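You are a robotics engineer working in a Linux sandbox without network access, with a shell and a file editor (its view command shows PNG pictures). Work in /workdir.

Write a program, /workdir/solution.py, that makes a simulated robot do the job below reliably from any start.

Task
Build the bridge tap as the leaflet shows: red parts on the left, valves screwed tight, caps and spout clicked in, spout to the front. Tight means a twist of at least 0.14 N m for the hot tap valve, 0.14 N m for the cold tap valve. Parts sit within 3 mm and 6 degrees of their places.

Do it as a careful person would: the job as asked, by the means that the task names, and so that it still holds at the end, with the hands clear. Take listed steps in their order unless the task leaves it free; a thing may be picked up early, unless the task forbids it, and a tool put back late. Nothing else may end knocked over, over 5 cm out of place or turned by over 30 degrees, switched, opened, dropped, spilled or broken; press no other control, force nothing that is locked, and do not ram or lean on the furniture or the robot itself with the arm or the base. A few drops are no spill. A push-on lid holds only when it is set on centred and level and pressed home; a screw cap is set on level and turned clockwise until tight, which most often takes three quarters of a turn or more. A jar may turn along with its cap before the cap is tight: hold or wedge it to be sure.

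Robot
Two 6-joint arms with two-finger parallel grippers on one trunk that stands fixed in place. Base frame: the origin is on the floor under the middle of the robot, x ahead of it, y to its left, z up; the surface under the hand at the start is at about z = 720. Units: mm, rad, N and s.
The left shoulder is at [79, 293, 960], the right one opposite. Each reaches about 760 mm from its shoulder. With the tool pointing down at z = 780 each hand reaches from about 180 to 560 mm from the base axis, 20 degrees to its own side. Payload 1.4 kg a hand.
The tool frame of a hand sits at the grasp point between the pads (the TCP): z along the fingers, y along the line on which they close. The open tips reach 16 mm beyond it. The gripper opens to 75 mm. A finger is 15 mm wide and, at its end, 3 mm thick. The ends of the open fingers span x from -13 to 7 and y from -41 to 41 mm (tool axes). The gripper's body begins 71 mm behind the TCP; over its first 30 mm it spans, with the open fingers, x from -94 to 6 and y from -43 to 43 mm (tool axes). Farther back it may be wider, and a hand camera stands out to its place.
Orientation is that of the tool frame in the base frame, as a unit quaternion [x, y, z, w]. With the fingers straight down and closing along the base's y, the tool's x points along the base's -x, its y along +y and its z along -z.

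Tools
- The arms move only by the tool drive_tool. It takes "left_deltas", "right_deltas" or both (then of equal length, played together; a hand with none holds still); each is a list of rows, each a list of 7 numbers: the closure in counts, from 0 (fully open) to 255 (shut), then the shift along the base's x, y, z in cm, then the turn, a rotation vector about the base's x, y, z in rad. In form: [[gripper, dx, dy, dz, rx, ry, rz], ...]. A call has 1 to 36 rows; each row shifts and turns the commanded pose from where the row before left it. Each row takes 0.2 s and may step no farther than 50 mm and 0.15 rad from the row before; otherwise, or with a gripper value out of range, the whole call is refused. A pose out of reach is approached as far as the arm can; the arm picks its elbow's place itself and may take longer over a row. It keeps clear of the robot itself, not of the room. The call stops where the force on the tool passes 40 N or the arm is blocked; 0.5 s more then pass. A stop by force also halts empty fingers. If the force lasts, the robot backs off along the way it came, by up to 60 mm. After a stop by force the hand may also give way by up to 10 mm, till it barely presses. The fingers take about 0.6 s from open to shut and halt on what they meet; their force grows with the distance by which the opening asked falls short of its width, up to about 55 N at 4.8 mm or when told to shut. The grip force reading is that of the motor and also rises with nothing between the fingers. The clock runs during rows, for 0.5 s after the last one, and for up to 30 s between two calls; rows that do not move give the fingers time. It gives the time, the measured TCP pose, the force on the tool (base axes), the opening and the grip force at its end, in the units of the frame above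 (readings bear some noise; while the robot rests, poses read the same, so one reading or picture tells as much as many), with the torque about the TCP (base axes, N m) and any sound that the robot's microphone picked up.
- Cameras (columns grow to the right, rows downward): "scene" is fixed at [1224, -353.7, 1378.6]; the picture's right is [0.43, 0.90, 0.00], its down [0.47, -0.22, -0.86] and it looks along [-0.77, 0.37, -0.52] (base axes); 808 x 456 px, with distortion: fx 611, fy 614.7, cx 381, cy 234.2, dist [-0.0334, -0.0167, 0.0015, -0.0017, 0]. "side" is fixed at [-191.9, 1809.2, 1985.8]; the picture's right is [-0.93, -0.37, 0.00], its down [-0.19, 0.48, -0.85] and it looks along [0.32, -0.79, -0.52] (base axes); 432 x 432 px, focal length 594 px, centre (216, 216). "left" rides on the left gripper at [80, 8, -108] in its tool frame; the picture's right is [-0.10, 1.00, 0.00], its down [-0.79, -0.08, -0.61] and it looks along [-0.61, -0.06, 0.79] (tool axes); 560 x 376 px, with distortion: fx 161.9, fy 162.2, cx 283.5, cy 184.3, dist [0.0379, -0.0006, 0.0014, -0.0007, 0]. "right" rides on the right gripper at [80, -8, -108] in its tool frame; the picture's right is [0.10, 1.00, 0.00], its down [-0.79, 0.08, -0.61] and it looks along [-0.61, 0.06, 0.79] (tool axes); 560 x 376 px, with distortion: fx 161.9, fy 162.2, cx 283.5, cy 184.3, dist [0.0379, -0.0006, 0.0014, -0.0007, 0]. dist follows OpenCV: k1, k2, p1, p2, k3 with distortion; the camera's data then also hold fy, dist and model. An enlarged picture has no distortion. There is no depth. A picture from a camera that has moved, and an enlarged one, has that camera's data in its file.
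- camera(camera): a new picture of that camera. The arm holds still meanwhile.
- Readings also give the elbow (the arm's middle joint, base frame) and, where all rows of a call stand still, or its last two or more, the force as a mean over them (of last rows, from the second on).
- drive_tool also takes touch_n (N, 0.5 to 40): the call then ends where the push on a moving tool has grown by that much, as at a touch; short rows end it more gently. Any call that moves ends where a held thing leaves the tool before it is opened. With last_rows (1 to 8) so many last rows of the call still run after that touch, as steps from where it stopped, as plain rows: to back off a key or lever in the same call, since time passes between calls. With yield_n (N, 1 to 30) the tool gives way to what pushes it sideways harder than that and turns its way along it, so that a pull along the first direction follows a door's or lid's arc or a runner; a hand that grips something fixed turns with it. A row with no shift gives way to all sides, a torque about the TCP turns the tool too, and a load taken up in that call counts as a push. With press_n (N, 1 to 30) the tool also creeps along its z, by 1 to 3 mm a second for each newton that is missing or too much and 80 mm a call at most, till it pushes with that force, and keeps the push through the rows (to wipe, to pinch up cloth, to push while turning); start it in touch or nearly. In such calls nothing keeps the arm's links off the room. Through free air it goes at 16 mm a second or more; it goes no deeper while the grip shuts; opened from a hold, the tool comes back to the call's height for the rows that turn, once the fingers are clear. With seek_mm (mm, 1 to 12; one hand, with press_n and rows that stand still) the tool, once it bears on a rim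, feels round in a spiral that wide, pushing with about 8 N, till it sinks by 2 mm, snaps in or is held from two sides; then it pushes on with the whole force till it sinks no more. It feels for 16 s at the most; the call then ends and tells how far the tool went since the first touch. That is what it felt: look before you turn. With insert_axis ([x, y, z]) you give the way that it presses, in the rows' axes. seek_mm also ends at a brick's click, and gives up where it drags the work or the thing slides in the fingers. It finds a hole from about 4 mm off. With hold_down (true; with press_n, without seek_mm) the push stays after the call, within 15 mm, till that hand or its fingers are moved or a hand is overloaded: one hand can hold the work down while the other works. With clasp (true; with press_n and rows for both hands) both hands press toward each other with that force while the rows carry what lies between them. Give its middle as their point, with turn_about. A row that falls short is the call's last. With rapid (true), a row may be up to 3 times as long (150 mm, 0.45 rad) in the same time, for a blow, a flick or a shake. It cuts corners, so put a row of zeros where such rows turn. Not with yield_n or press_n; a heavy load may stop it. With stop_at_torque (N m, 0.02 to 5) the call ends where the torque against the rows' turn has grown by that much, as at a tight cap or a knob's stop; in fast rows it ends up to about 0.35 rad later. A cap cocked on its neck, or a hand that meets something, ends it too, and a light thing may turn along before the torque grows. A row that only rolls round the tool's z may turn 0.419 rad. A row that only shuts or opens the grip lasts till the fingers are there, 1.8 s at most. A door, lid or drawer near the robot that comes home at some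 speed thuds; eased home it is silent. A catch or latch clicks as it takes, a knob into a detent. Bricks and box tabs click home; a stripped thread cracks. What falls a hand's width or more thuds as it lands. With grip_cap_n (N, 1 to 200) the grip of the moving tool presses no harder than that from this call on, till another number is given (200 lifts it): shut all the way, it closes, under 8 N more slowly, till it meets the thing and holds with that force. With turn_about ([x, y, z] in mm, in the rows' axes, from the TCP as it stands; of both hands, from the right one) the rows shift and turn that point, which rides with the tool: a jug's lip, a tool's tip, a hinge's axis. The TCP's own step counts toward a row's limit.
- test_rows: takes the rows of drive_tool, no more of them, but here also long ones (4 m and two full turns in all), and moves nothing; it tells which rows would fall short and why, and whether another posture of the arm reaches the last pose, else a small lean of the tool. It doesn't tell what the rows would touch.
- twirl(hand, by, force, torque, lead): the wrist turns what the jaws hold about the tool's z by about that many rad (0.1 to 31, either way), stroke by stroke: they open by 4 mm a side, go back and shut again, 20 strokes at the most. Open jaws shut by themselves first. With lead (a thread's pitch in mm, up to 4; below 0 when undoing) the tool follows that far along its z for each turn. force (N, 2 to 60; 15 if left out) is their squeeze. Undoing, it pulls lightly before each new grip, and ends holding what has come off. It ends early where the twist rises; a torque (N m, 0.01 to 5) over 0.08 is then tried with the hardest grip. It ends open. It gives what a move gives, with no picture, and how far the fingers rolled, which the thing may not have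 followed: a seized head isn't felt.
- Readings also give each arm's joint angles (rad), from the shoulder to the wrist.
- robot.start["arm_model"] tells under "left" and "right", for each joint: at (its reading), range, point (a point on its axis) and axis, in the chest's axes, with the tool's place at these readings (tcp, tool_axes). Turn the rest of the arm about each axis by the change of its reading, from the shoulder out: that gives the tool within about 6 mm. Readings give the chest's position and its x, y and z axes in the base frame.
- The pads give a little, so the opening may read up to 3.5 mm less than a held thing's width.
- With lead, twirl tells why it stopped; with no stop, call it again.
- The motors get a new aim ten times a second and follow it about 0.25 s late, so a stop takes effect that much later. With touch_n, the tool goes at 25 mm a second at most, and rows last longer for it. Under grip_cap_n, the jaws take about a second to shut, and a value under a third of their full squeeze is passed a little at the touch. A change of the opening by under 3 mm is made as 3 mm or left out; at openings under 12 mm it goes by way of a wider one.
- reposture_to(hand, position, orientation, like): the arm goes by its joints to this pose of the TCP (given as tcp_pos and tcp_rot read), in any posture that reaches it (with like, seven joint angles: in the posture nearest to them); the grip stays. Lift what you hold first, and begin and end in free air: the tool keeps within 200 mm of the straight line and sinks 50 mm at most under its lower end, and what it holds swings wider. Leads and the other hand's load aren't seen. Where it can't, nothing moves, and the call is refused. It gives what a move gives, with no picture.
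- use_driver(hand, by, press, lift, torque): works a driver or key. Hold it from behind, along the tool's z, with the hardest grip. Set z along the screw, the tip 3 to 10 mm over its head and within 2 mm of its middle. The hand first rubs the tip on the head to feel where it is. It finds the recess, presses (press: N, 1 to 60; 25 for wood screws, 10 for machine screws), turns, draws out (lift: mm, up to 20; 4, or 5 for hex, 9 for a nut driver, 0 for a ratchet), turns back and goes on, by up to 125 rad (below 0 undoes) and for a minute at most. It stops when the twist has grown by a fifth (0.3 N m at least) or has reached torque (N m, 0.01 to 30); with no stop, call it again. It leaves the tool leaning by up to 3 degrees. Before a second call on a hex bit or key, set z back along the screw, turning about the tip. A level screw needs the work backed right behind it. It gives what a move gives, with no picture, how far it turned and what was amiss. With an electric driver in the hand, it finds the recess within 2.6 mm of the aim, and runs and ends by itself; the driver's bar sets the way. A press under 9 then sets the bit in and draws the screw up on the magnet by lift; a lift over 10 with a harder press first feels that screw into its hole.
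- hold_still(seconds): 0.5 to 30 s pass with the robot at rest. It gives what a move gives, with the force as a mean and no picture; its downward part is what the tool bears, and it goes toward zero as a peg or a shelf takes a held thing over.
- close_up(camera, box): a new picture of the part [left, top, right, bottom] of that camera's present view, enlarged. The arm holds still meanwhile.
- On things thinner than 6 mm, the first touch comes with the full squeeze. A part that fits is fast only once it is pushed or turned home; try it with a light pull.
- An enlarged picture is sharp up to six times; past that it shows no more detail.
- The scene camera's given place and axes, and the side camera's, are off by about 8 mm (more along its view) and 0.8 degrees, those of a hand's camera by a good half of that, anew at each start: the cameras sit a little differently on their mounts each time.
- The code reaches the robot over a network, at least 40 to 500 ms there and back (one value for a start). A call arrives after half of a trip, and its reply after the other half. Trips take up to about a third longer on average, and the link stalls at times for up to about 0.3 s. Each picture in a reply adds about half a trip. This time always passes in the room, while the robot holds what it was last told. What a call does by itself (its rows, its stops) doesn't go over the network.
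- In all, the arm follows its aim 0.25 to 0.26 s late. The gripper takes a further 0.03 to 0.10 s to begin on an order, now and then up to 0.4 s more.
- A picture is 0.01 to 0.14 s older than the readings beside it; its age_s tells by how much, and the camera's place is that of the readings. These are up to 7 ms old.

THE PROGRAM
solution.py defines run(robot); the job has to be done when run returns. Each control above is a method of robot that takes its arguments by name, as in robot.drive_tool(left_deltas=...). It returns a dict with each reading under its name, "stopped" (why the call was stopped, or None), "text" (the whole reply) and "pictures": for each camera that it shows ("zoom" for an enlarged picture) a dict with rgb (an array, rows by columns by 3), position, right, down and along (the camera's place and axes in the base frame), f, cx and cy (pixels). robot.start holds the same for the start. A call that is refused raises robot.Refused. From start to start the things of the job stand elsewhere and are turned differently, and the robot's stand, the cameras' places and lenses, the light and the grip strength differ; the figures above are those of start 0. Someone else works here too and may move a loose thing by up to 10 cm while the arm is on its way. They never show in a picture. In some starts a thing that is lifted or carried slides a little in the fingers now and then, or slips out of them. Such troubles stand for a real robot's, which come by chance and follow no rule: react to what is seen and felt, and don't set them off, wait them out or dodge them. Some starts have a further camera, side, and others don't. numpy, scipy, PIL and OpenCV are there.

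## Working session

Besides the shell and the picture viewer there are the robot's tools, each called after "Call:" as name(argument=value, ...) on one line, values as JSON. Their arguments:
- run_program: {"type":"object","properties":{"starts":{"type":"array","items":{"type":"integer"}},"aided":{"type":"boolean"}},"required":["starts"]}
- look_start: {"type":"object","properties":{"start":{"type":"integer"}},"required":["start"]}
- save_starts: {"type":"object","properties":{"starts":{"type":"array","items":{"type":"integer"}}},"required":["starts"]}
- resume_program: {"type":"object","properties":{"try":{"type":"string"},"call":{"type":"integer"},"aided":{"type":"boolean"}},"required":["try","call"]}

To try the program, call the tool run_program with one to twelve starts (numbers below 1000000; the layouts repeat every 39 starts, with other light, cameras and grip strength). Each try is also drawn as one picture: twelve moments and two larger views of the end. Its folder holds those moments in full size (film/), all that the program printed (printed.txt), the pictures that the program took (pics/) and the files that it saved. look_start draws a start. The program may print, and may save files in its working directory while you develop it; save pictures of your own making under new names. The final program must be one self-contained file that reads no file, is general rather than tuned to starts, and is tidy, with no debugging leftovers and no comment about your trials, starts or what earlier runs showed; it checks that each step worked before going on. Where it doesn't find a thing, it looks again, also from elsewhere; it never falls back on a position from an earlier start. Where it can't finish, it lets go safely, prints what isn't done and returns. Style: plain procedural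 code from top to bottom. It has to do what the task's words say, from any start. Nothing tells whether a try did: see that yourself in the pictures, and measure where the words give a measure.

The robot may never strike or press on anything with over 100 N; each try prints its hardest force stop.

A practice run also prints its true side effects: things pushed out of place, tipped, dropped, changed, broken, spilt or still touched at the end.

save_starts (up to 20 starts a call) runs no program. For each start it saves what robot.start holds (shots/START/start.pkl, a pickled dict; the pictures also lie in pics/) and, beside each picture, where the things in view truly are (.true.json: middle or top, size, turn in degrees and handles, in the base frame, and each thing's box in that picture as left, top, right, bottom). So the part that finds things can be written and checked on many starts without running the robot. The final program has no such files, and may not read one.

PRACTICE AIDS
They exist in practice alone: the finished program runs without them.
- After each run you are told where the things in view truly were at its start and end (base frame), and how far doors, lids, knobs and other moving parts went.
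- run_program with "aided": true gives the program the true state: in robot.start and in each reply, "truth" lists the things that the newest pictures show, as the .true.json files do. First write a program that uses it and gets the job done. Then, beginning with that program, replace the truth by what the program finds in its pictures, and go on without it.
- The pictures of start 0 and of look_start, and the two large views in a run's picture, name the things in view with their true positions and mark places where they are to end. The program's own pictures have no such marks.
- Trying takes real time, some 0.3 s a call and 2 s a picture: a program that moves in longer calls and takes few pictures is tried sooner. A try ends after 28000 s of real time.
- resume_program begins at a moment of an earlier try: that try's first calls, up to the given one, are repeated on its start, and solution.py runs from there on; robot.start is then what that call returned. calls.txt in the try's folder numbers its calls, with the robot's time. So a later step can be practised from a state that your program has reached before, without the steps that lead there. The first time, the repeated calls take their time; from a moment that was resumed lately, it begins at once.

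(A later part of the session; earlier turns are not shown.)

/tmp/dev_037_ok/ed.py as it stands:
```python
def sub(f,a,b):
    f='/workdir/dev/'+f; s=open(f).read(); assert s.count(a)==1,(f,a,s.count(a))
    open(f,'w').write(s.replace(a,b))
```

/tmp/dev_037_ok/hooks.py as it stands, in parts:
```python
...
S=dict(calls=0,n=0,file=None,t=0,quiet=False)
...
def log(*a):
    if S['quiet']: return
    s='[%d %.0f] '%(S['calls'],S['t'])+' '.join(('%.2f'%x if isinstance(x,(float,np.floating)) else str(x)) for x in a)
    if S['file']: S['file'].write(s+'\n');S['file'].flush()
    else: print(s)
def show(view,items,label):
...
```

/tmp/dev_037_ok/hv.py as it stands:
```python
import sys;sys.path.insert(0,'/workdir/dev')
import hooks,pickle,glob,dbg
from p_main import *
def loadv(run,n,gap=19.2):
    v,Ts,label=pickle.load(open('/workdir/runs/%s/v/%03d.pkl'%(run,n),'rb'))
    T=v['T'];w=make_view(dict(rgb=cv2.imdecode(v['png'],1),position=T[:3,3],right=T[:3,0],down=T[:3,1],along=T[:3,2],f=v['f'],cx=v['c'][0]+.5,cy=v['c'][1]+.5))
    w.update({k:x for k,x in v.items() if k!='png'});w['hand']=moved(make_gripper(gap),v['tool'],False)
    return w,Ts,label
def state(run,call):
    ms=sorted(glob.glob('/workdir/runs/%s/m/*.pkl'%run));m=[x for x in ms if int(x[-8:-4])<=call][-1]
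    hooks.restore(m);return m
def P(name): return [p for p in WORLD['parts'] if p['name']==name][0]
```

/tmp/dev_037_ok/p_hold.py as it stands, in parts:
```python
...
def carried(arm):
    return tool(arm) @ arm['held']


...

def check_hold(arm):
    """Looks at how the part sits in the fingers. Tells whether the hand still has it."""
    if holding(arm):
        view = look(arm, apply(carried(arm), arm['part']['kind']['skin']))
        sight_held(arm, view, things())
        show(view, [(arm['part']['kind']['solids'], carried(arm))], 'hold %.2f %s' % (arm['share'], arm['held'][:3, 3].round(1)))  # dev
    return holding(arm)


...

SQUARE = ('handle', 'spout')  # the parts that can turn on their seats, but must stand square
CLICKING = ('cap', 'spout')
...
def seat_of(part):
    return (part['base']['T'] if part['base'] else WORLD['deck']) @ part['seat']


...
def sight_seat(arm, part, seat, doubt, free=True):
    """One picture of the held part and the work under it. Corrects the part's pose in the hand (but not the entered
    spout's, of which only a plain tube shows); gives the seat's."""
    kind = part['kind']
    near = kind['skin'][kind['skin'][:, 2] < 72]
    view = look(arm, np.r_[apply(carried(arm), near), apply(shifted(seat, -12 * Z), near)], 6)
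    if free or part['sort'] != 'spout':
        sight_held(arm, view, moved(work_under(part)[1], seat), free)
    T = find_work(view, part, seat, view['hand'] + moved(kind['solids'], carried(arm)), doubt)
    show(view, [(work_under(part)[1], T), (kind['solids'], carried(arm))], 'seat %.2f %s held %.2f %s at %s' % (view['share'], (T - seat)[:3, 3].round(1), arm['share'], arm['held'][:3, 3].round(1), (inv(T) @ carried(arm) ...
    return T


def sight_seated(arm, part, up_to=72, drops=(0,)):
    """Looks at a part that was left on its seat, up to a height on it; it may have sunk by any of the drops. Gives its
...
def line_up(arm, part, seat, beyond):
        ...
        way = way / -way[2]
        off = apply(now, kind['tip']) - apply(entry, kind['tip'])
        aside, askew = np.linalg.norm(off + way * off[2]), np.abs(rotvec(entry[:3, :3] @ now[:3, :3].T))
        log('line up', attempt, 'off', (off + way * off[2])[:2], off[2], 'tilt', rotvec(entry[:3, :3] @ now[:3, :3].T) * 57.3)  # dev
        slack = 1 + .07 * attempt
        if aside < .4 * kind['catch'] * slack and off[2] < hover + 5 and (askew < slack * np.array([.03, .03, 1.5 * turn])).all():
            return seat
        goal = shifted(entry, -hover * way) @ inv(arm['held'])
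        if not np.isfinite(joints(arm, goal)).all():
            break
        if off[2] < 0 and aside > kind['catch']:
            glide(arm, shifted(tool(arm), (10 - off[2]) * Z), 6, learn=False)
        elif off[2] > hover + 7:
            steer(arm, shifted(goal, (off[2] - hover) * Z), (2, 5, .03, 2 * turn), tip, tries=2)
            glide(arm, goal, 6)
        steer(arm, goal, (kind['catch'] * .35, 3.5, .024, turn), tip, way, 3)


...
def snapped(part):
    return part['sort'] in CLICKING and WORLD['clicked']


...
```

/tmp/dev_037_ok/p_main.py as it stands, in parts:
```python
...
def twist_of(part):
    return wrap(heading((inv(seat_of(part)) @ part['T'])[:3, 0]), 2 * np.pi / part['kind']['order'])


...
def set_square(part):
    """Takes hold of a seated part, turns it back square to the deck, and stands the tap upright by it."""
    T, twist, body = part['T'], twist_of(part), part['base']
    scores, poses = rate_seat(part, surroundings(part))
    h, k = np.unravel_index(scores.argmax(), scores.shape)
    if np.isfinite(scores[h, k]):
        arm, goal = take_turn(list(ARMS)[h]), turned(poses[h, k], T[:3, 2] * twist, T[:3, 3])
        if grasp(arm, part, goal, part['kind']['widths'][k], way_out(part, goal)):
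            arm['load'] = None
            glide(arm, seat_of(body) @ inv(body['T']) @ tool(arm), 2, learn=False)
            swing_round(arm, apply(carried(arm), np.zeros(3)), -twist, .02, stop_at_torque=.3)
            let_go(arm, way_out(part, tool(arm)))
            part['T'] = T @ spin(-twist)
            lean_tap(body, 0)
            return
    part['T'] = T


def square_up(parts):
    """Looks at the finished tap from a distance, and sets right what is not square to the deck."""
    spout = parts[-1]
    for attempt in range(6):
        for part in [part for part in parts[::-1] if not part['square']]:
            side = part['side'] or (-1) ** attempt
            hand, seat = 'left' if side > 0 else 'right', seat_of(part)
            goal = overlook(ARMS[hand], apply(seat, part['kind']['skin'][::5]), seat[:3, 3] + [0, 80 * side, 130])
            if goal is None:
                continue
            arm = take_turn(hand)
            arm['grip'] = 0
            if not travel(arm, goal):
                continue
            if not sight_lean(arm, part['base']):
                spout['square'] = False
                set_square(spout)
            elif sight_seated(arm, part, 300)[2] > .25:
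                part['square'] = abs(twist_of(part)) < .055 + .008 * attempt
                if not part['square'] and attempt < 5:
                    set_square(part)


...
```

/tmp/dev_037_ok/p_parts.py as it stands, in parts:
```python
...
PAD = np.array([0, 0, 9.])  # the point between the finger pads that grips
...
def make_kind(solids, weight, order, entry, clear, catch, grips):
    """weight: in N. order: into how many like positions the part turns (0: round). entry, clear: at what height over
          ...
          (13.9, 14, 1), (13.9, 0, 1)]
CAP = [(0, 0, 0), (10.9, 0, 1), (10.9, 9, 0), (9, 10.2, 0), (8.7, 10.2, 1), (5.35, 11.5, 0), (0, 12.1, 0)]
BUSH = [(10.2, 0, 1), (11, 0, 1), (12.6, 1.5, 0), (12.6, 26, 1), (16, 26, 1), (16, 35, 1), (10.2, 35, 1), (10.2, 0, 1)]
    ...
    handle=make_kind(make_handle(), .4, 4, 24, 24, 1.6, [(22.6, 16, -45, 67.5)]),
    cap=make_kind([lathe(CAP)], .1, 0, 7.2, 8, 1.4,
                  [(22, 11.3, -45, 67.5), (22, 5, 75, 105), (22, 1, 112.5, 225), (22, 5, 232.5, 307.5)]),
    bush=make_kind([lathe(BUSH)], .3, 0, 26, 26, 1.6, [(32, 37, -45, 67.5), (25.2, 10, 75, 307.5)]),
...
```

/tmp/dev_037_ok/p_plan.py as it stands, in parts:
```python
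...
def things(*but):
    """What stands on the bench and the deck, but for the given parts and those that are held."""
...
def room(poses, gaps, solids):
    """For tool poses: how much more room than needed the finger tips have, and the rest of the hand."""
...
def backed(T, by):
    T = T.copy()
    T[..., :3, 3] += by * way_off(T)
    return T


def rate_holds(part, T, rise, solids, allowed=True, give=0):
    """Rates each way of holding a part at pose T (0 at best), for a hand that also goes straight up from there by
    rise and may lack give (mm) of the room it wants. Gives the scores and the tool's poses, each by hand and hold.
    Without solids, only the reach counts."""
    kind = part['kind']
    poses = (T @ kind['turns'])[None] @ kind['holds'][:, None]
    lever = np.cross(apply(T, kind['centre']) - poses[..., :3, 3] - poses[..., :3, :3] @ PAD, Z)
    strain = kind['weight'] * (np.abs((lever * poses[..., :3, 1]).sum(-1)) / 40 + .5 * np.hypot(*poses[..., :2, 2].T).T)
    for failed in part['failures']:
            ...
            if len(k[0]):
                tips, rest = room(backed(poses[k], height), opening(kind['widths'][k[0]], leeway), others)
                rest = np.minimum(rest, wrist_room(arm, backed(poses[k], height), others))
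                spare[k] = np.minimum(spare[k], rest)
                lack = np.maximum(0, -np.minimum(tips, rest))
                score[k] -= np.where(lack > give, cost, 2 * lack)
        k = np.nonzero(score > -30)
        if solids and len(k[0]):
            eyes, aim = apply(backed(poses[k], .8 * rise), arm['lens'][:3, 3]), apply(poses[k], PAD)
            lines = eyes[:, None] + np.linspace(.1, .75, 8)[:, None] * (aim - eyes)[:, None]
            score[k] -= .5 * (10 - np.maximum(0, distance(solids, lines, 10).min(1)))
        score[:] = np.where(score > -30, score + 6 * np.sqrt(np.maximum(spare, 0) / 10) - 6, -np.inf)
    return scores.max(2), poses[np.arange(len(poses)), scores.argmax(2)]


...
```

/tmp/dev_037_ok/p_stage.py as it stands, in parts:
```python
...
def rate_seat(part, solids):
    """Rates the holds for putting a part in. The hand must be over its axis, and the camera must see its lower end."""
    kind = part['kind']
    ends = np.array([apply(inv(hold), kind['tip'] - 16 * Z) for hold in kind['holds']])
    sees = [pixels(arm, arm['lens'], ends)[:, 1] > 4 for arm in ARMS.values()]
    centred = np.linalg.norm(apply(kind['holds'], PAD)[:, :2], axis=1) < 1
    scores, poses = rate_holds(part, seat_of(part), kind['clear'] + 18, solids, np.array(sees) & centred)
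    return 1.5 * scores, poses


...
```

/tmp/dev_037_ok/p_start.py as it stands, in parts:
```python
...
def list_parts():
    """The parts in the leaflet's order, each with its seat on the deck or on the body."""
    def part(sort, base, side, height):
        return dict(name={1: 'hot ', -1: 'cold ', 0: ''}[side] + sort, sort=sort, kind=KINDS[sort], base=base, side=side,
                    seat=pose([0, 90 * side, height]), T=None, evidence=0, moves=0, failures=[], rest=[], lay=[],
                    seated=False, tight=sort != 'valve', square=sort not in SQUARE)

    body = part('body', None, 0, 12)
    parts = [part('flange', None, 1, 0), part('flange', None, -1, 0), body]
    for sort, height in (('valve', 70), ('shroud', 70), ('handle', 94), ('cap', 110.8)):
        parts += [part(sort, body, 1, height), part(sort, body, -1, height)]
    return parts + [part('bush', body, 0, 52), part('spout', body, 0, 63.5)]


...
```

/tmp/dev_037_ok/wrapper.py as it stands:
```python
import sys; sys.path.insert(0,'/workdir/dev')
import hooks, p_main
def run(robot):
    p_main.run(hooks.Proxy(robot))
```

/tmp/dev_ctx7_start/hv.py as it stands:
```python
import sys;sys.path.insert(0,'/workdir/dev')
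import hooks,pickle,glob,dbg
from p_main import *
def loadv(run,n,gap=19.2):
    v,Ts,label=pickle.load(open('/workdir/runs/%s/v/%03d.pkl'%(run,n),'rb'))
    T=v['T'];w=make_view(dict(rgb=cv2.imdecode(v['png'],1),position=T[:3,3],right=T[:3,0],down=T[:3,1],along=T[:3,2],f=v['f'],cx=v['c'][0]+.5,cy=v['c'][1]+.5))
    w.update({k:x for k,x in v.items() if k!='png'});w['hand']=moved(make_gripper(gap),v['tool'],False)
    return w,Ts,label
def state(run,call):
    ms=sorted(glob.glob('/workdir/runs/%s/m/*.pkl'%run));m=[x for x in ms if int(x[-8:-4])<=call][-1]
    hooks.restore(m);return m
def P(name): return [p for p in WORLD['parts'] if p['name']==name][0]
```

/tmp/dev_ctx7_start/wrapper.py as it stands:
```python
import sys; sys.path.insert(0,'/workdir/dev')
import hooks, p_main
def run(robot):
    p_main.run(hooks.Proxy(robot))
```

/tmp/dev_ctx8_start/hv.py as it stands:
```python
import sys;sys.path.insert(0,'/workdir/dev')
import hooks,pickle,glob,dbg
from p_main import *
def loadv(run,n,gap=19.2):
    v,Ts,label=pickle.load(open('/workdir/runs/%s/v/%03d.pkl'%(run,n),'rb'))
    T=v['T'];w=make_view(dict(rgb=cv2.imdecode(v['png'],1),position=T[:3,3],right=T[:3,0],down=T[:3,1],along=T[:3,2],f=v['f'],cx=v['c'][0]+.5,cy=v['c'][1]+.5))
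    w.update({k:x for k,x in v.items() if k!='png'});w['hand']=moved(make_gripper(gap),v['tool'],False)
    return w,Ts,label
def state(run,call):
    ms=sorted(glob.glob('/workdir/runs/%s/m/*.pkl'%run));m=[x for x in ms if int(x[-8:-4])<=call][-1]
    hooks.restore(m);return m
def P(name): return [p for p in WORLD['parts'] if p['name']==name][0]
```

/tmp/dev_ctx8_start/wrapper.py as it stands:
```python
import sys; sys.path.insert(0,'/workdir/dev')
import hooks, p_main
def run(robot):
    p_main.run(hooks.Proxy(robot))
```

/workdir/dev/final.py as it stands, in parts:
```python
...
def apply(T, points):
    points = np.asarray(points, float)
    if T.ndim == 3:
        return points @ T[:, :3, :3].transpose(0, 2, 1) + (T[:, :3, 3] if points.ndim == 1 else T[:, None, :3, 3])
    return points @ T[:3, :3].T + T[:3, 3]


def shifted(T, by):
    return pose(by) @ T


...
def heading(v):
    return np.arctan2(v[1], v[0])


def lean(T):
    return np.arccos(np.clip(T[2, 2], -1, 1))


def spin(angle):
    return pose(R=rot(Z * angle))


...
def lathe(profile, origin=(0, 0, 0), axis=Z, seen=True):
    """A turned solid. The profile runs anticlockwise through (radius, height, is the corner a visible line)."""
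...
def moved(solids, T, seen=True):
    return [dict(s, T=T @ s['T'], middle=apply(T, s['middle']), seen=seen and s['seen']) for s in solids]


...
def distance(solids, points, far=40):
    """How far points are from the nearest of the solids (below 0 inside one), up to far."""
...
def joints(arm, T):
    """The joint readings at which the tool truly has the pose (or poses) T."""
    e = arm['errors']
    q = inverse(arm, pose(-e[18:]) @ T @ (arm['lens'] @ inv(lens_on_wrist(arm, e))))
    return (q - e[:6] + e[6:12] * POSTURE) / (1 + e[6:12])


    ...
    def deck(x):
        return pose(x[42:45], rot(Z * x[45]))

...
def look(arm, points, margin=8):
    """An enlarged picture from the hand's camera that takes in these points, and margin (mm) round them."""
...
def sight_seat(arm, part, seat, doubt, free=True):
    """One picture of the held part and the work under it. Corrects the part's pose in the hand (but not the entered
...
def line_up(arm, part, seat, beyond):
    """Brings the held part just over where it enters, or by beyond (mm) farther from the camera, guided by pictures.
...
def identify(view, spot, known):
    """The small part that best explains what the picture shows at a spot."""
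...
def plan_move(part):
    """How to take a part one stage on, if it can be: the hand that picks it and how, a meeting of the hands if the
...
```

```bash
cd /workdir/dev; cp -r /workdir/dev /tmp/dev_ctx8_start; python3 - <<'E'
from ed import sub
sub('p_parts.py',"CAP = [(0, 0, 0), (10.9, 0, 1), (10.9, 9, 0), (9, 10.2, 0), (8.7, 10.2, 1), (5.35, 11.5, 0), (0, 12.1, 0)]",
"CAP = [(0, 0, 0), (10.3, 0, 1), (11, .85, 1), (11, 9.75, 1), (9.3, 10.95, 0), (8.85, 10.96, 1), (5.5, 12.4, 0), (0, 13.15, 0)]")
sub('p_parts.py',"""cap=make_kind([lathe(CAP)], .1, 0, 7.2, 8, 1.4,
                  [(22, 11.3, -45, 67.5), (22, 5, 75, 105), (22, 1, 112.5, 225), (22, 5, 232.5, 307.5)]),""",
"""cap=make_kind([lathe(CAP)], .1, 0, 6.2, 8, 1.4,
                  [(22, 12, -45, 67.5), (22, 5.5, 75, 105), (22, 1.5, 112.5, 225), (22, 5.5, 232.5, 307.5)]),""")
sub('p_start.py',"('cap', 110.8)","('cap', 111)")
sub('p_plan.py',"""def rate_holds(part, T, rise""",'''def blindness(arm, poses, aims, solids):
    """For tool poses: by how much the camera's line of sight to an aim falls short of passing the solids by 10 mm."""
    eyes = apply(poses, arm['lens'][:3, 3])
    lines = eyes[:, None] + np.linspace(.05, .72, 12)[:, None] * (aims - eyes)[:, None]
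    return 10 - np.maximum(0, distance(solids, lines, 10).min(1))


def rate_holds(part, T, rise''')
sub('p_plan.py',"""            eyes, aim = apply(backed(poses[k], .8 * rise), arm['lens'][:3, 3]), apply(poses[k], PAD)
            lines = eyes[:, None] + np.linspace(.1, .75, 8)[:, None] * (aim - eyes)[:, None]
            score[k] -= .5 * (10 - np.maximum(0, distance(solids, lines, 10).min(1)))
""","""            score[k] -= .5 * blindness(arm, backed(poses[k], .8 * rise), apply(poses[k], PAD), solids)
""")
sub('p_stage.py','''The hand must be over its axis, and the camera must see its lower end."""''','''The hand must be over its axis, and the camera must see its lower end
    and the seat's mouth."""''')
sub('p_stage.py',"""    return 1.5 * scores, poses
""","""    mouth = apply(seat_of(part), kind['tip'] + kind['entry'] * Z)
    for arm, score, T in zip(ARMS.values(), scores, poses):
        score -= blindness(arm, shifted(T, (kind['entry'] + 6) * Z), mouth, solids)
    return 1.5 * scores, poses
""")
sub('p_hold.py','''def check_hold(arm):''','''def sight_roll(arm):
    """Corrects how far the held spout, which hangs upright, has rolled round its tube."""
    kind, T = arm['part']['kind'], carried(arm)
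    view = look(arm, apply(T, kind['skin']))
    pivot, screens = apply(inv(arm['held']), PAD), view['hand'] + things()
    seen, share, _ = max((fit(kind['solids'], T @ spin(a), [view], [1, 1, 1.5, .01, .01, .2], pivot, screens, 12)
                          for a in np.radians([0, -6, 6, -12, 12, -18, 18, -25, 25])), key=lambda f: f[1])
    show(view, [(kind['solids'], seen)], 'roll %.2f by %.1f yaw %.1f' % (share, np.degrees(heading((inv(T) @ seen)[:3, 0])), np.degrees(heading((inv(WORLD['deck']) @ seen)[:3, 0]))))  # dev
    arm['held'] = arm['held'] @ spin(heading((inv(T) @ seen)[:3, 0]))


def check_hold(arm):''')
sub('p_hold.py','''    """One picture of the held part and the work under it. Corrects the part's pose in the hand (but not the entered
    spout's, of which only a plain tube shows); gives the seat's."""''','''    """Looks at the held part and the work under it. Corrects the part's pose in the hand (of the entered spout only
    the roll, as its lower end no longer shows); gives the seat's."""''')
sub('p_hold.py','''(inv(T) @ carried(arm))[:3, 3].round(1)))  # dev
    return T
''','''(inv(T) @ carried(arm))[:3, 3].round(1)))  # dev
    if part['sort'] == 'spout' and not snapped(part):
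        sight_roll(arm)
    return T
''')
sub('p_hold.py','''        if not np.isfinite(joints(arm, goal)).all():
            break
''','''        home = shifted(entry, -kind['entry'] * Z) @ inv(arm['held'])
        if not np.isfinite(joints(arm, goal)).all() or room(home[None], np.array([arm['gap']]), things())[1] < -5:
            break
''')
E
grep -n "def push_home" -A28 p_hold.py | head -5; cat ed.py
```

```text
351:def push_home(arm, part, seat):
352-    """Takes the entered part down its seat, with no more force than it needs. Gives the height at which it can be let
353-    go, or None."""
354-    sort = part['sort']
355-    rest = THREAD if sort == 'valve' else 0
def sub(f,a,b):
    f='/workdir/dev/'+f; s=open(f).read(); assert s.count(a)==1,(f,a,s.count(a))
    open(f,'w').write(s.replace(a,b))
```

```bash
cd /workdir/dev; python3 - <<'E'
from ed import sub
sub('p_main.py',"""                part['square'] = abs(twist_of(part)) < .055 + .008 * attempt
                if not part['square'] and attempt < 5:
                    set_square(part)""","""                part['square'] = abs(twist_of(part)) < (.1 if part is spout else .055 + .008 * attempt)
                if not part['square'] and part is not spout and attempt < 5:
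                    set_square(part)""")
sub('p_main.py','''    """Takes hold of a seated part, turns it back square to the deck, and stands the tap upright by it."""
    T, twist, body = part['T'], twist_of(part), part['base']
''','''    """Takes hold of a seated part and stands the tap upright by it. A handle it also turns back square to the deck."""
    T, twist, body = part['T'], twist_of(part) * (part['sort'] == 'handle'), part['base']
''')
sub('p_hold.py',"SQUARE = ('handle', 'spout')  # the parts that can turn on their seats, but must stand square","SQUARE = ('handle', 'spout')  # the parts that go on at any angle, but must stand square")
E
cat > /tmp/capid.py <<'E'
from hv import *
import re
from multiprocessing import Pool
hooks.S['quiet']=True
C=[]
for run in sorted(glob.glob('/workdir/runs/03[67]_start*')):
    try: L=open(run+'/log.txt').read().split('\n')
    except: continue
    for l in L:
        m=re.search(r'^\[(\d+) .*#(\d+) spot \[(.*?)\]: (\w+) (-?\d+) T(\d+)',l)
        if m: C.append((run.split('/')[-1],int(m.group(1)),int(m.group(2)),[float(x) for x in m.group(3).split()],m.group(4),int(m.group(5))))
def one(c):
    run,call,n,xy,sort,ev=c
    state(run,call);v,Ts,lab=loadv(run,n,75)
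    spot=np.r_[xy,WORLD['deck'][2,3]+BOARD+3];known=v['hand']+moved(DECK[1:],WORLD['deck'])
    import p_find
    keep=dict(LIES);LIES.clear();LIES['cap']=keep['cap'];f=identify(v,spot,known);LIES.clear();LIES.update(keep)
    return sort,ev,f[0],len(f)>1 and np.degrees(lean(f[2]))
if __name__=='__main__':
    with Pool(2) as p: R=p.map(one,C)
    print(len(R));print('caps',sorted((e,int(n),int(t)) for s,e,n,t in R if s=='cap' and e>20))
    print('others',sorted([(int(n),s,e) for s,e,n,t in R if not(s=='cap' and e>20)])[::-1][:15])
E
cd ..; time timeout 570 ./py /tmp/capid.py
```

```text
928
caps [(56, 66, 0), (63, 74, 0), (66, 78, 0), (67, 78, 0), (67, 85, 0), (68, 80, 0), (68, 81, 0), (74, 89, 0), (77, 91, 0), (78, 91, 0), (79, 93, 0), (80, 94, 0), (81, 95, 0), (82, 100, 0), (82, 103, 0), (82, 104, 0), (83, 99, 0), (83, 107, 0), (83, 109, 0), (84, 107, 0), (87, 106, 0), (88, 107, 0), (88, 118, 0), (89, 96, 0), (90, 114, 0), (94, 121, 0), (95, 104, 0), (95, 112, 0), (95, 113, 0), (96, 115, 0), (96, 116, 0), (97, 113, 0), (98, 109, 0), (98, 112, 0), (98, 114, 0), (98, 114, 0), (98, 122, 0), (99, 112, 0), (99, 119, 0), (100, 116, 0), (100, 119, 0), (100, 120, 0), (101, 116, 0), (101, 119, 0), (103, 120, 0), (103, 121, 0), (105, 127, 0), (107, 123, 0), (108, 125, 0)]
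others [(21, 'bush', 131), (17, 'cap', 4), (17, 'bush', 129), (13, 'bush', 144), (13, 'bush', 119), (12, 'cap', 4), (12, 'bush', 125), (12, 'bush', 110), (11, 'bush', 123), (11, 'bush', 122), (10, 'bush', 130), (9, 'bush', 135), (7, 'bush', 134), (6, 'cap', -13), (6, 'bush', 129)]
real	1m3.152s
user	1m52.318s
sys	0m5.373s
```

```bash
cd /workdir; cat > /tmp/chk.py <<'E'
from hv import *
import re
for run in ('037_start0','037_start30'):
    L=open('runs/%s/log.txt'%run).read().split('\n')
    c=[int(l[1:].split()[0]) for l in L if 'MARK spout' in l]
    for x in c[:2]:
        state(run,x);plan=plan_move(P('spout'))
    c=[int(l[1:].split()[0]) for l in L if 'MARK lined spout' in l][0];state(run,c)
    n=[int(m.group(1)) for l in L for m in [re.search(r'^\[%d .*#(\d+) seat '%c,l)] if m][-1]
    v=loadv(run,n)[0];import p_hold;p_hold.look=lambda *a:v
    arm=[a for a in ARMS.values() if a['part']][0];sight_seat(arm,arm['part'],seat_of(arm['part']),2)
    p_hold.steer=p_hold.glide=lambda *a,**k:None
    print(line_up(arm,arm['part'],seat_of(arm['part']),1) is None)
E
./py /tmp/chk.py 2>&1 | cut -c1-170 | awk 'NR<12 || /PLAN|True|False|Error/'; cp dev/wrapper.py solution.py
```

```text
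[632 0] PLAN spout -18.18 left  None 165 [0, 116] -11.32 -6.87 0 0
[658 0] #227 seat 0.34 [ 0.2 -1.2  3. ] held 0.45 [76.9 -0.2 14.6] at [ 1.3 -0.2 30.1]
[658 0] #228 roll 0.46 by 6.0 yaw 6.0
[658 0] #229 seat 0.34 [ 0.3 -1.4  3. ] held 0.45 [76.9 -0.2 14.6] at [ 1.3 -0.  30.1]
[658 0] #230 roll 0.46 by 0.0 yaw 6.0
[658 0] line up 0 off [-0.19  1.14] 6.62 tilt [ 0.69  0.3  -5.95]
[658 0] #231 seat 0.35 [ 0.2 -0.8 -0.1] held 0.45 [76.9 -0.2 14.6] at [ 1.1  0.8 30.3]
[658 0] #232 roll 0.46 by 12.0 yaw 18.0
[658 0] line up 1 off [-0.42  1.93] 6.75 tilt [  0.75   0.25 -17.74]
[658 0] #233 seat 0.35 [ 0. -0. -0.] held 0.46 [76.9 -0.2 14.6] at [ 1.1  0.8 30.3]
[658 0] #234 roll 0.46 by -12.0 yaw 6.0
True
[593 0] PLAN spout -47.23 left  [307.82 373.64 729.74] 252 [0, 930] -4.39 -inf 0 0
[615 0] PLAN spout -17.69 left  None 252 [0, 91] -3.79 -13.90 0 0
True
```

```bash
cd /workdir/dev; python3 - <<'E'
from ed import sub
sub('p_hold.py','''    seen, share, _ = max((fit(kind['solids'], T @ spin(a), [view], [1, 1, 1.5, .01, .01, .2], pivot, screens, 12)
                          for a in np.radians([0, -6, 6, -12, 12, -18, 18, -25, 25])), key=lambda f: f[1])
    show(view, [(kind['solids'], seen)], 'roll %.2f by %.1f yaw %.1f' % (share, np.degrees(heading((inv(T) @ seen)[:3, 0])), np.degrees(heading((inv(WORLD['deck']) @ seen)[:3, 0]))))  # dev
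    arm['held'] = arm['held'] @ spin(heading((inv(T) @ seen)[:3, 0]))
''','''    fits = [fit(kind['solids'], T @ spin(a), [view], [1, 1, 1.5, .01, .01, .2], pivot, screens, 12)
            for a in np.radians([0, -6, 6, -12, 12, -18, 18, -25, 25])]
    rolls = np.array([heading((inv(T) @ f[0])[:3, 0]) for f in fits])
    best = np.argmax([f[1] for f in fits] - .2 * np.abs(rolls))
    show(view, [(kind['solids'], fits[best][0])], 'roll %.2f by %.1f yaw %.1f next %.2f' % (fits[best][1], np.degrees(rolls[best]), np.degrees(heading((inv(WORLD['deck']) @ fits[best][0])[:3, 0])), max([0] + [f[1] for f, r in zip(fits, rolls) if abs(r - rolls[best]) > .04])))  # dev
    arm['held'] = arm['held'] @ spin(rolls[best])
''')
E
cd ..; ./py /tmp/chk.py 2>&1 | cut -c1-170 | awk 'NR<6 || /PLAN|True|False|Error/'; cat solution.py
```

```text
[632 0] PLAN spout -18.18 left  None 165 [0, 116] -11.32 -6.87 0 0
[658 0] #227 seat 0.34 [ 0.2 -1.2  3. ] held 0.45 [76.9 -0.2 14.6] at [ 1.3 -0.2 30.1]
[658 0] #228 roll 0.45 by -0.0 yaw -0.0 next 0.46
[658 0] #229 seat 0.34 [ 0.3 -1.4  3. ] held 0.45 [76.9 -0.2 14.6] at [ 1.3 -0.  30.1]
[658 0] #230 roll 0.46 by 0.0 yaw -0.0 next 0.46
True
[593 0] PLAN spout -47.23 left  [307.82 373.64 729.74] 252 [0, 930] -4.39 -inf 0 0
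[615 0] PLAN spout -17.69 left  None 252 [0, 91] -3.79 -13.90 0 0
True
import sys; sys.path.insert(0,'/workdir/dev')
import hooks, p_main
def run(robot):
    p_main.run(hooks.Proxy(robot))
```

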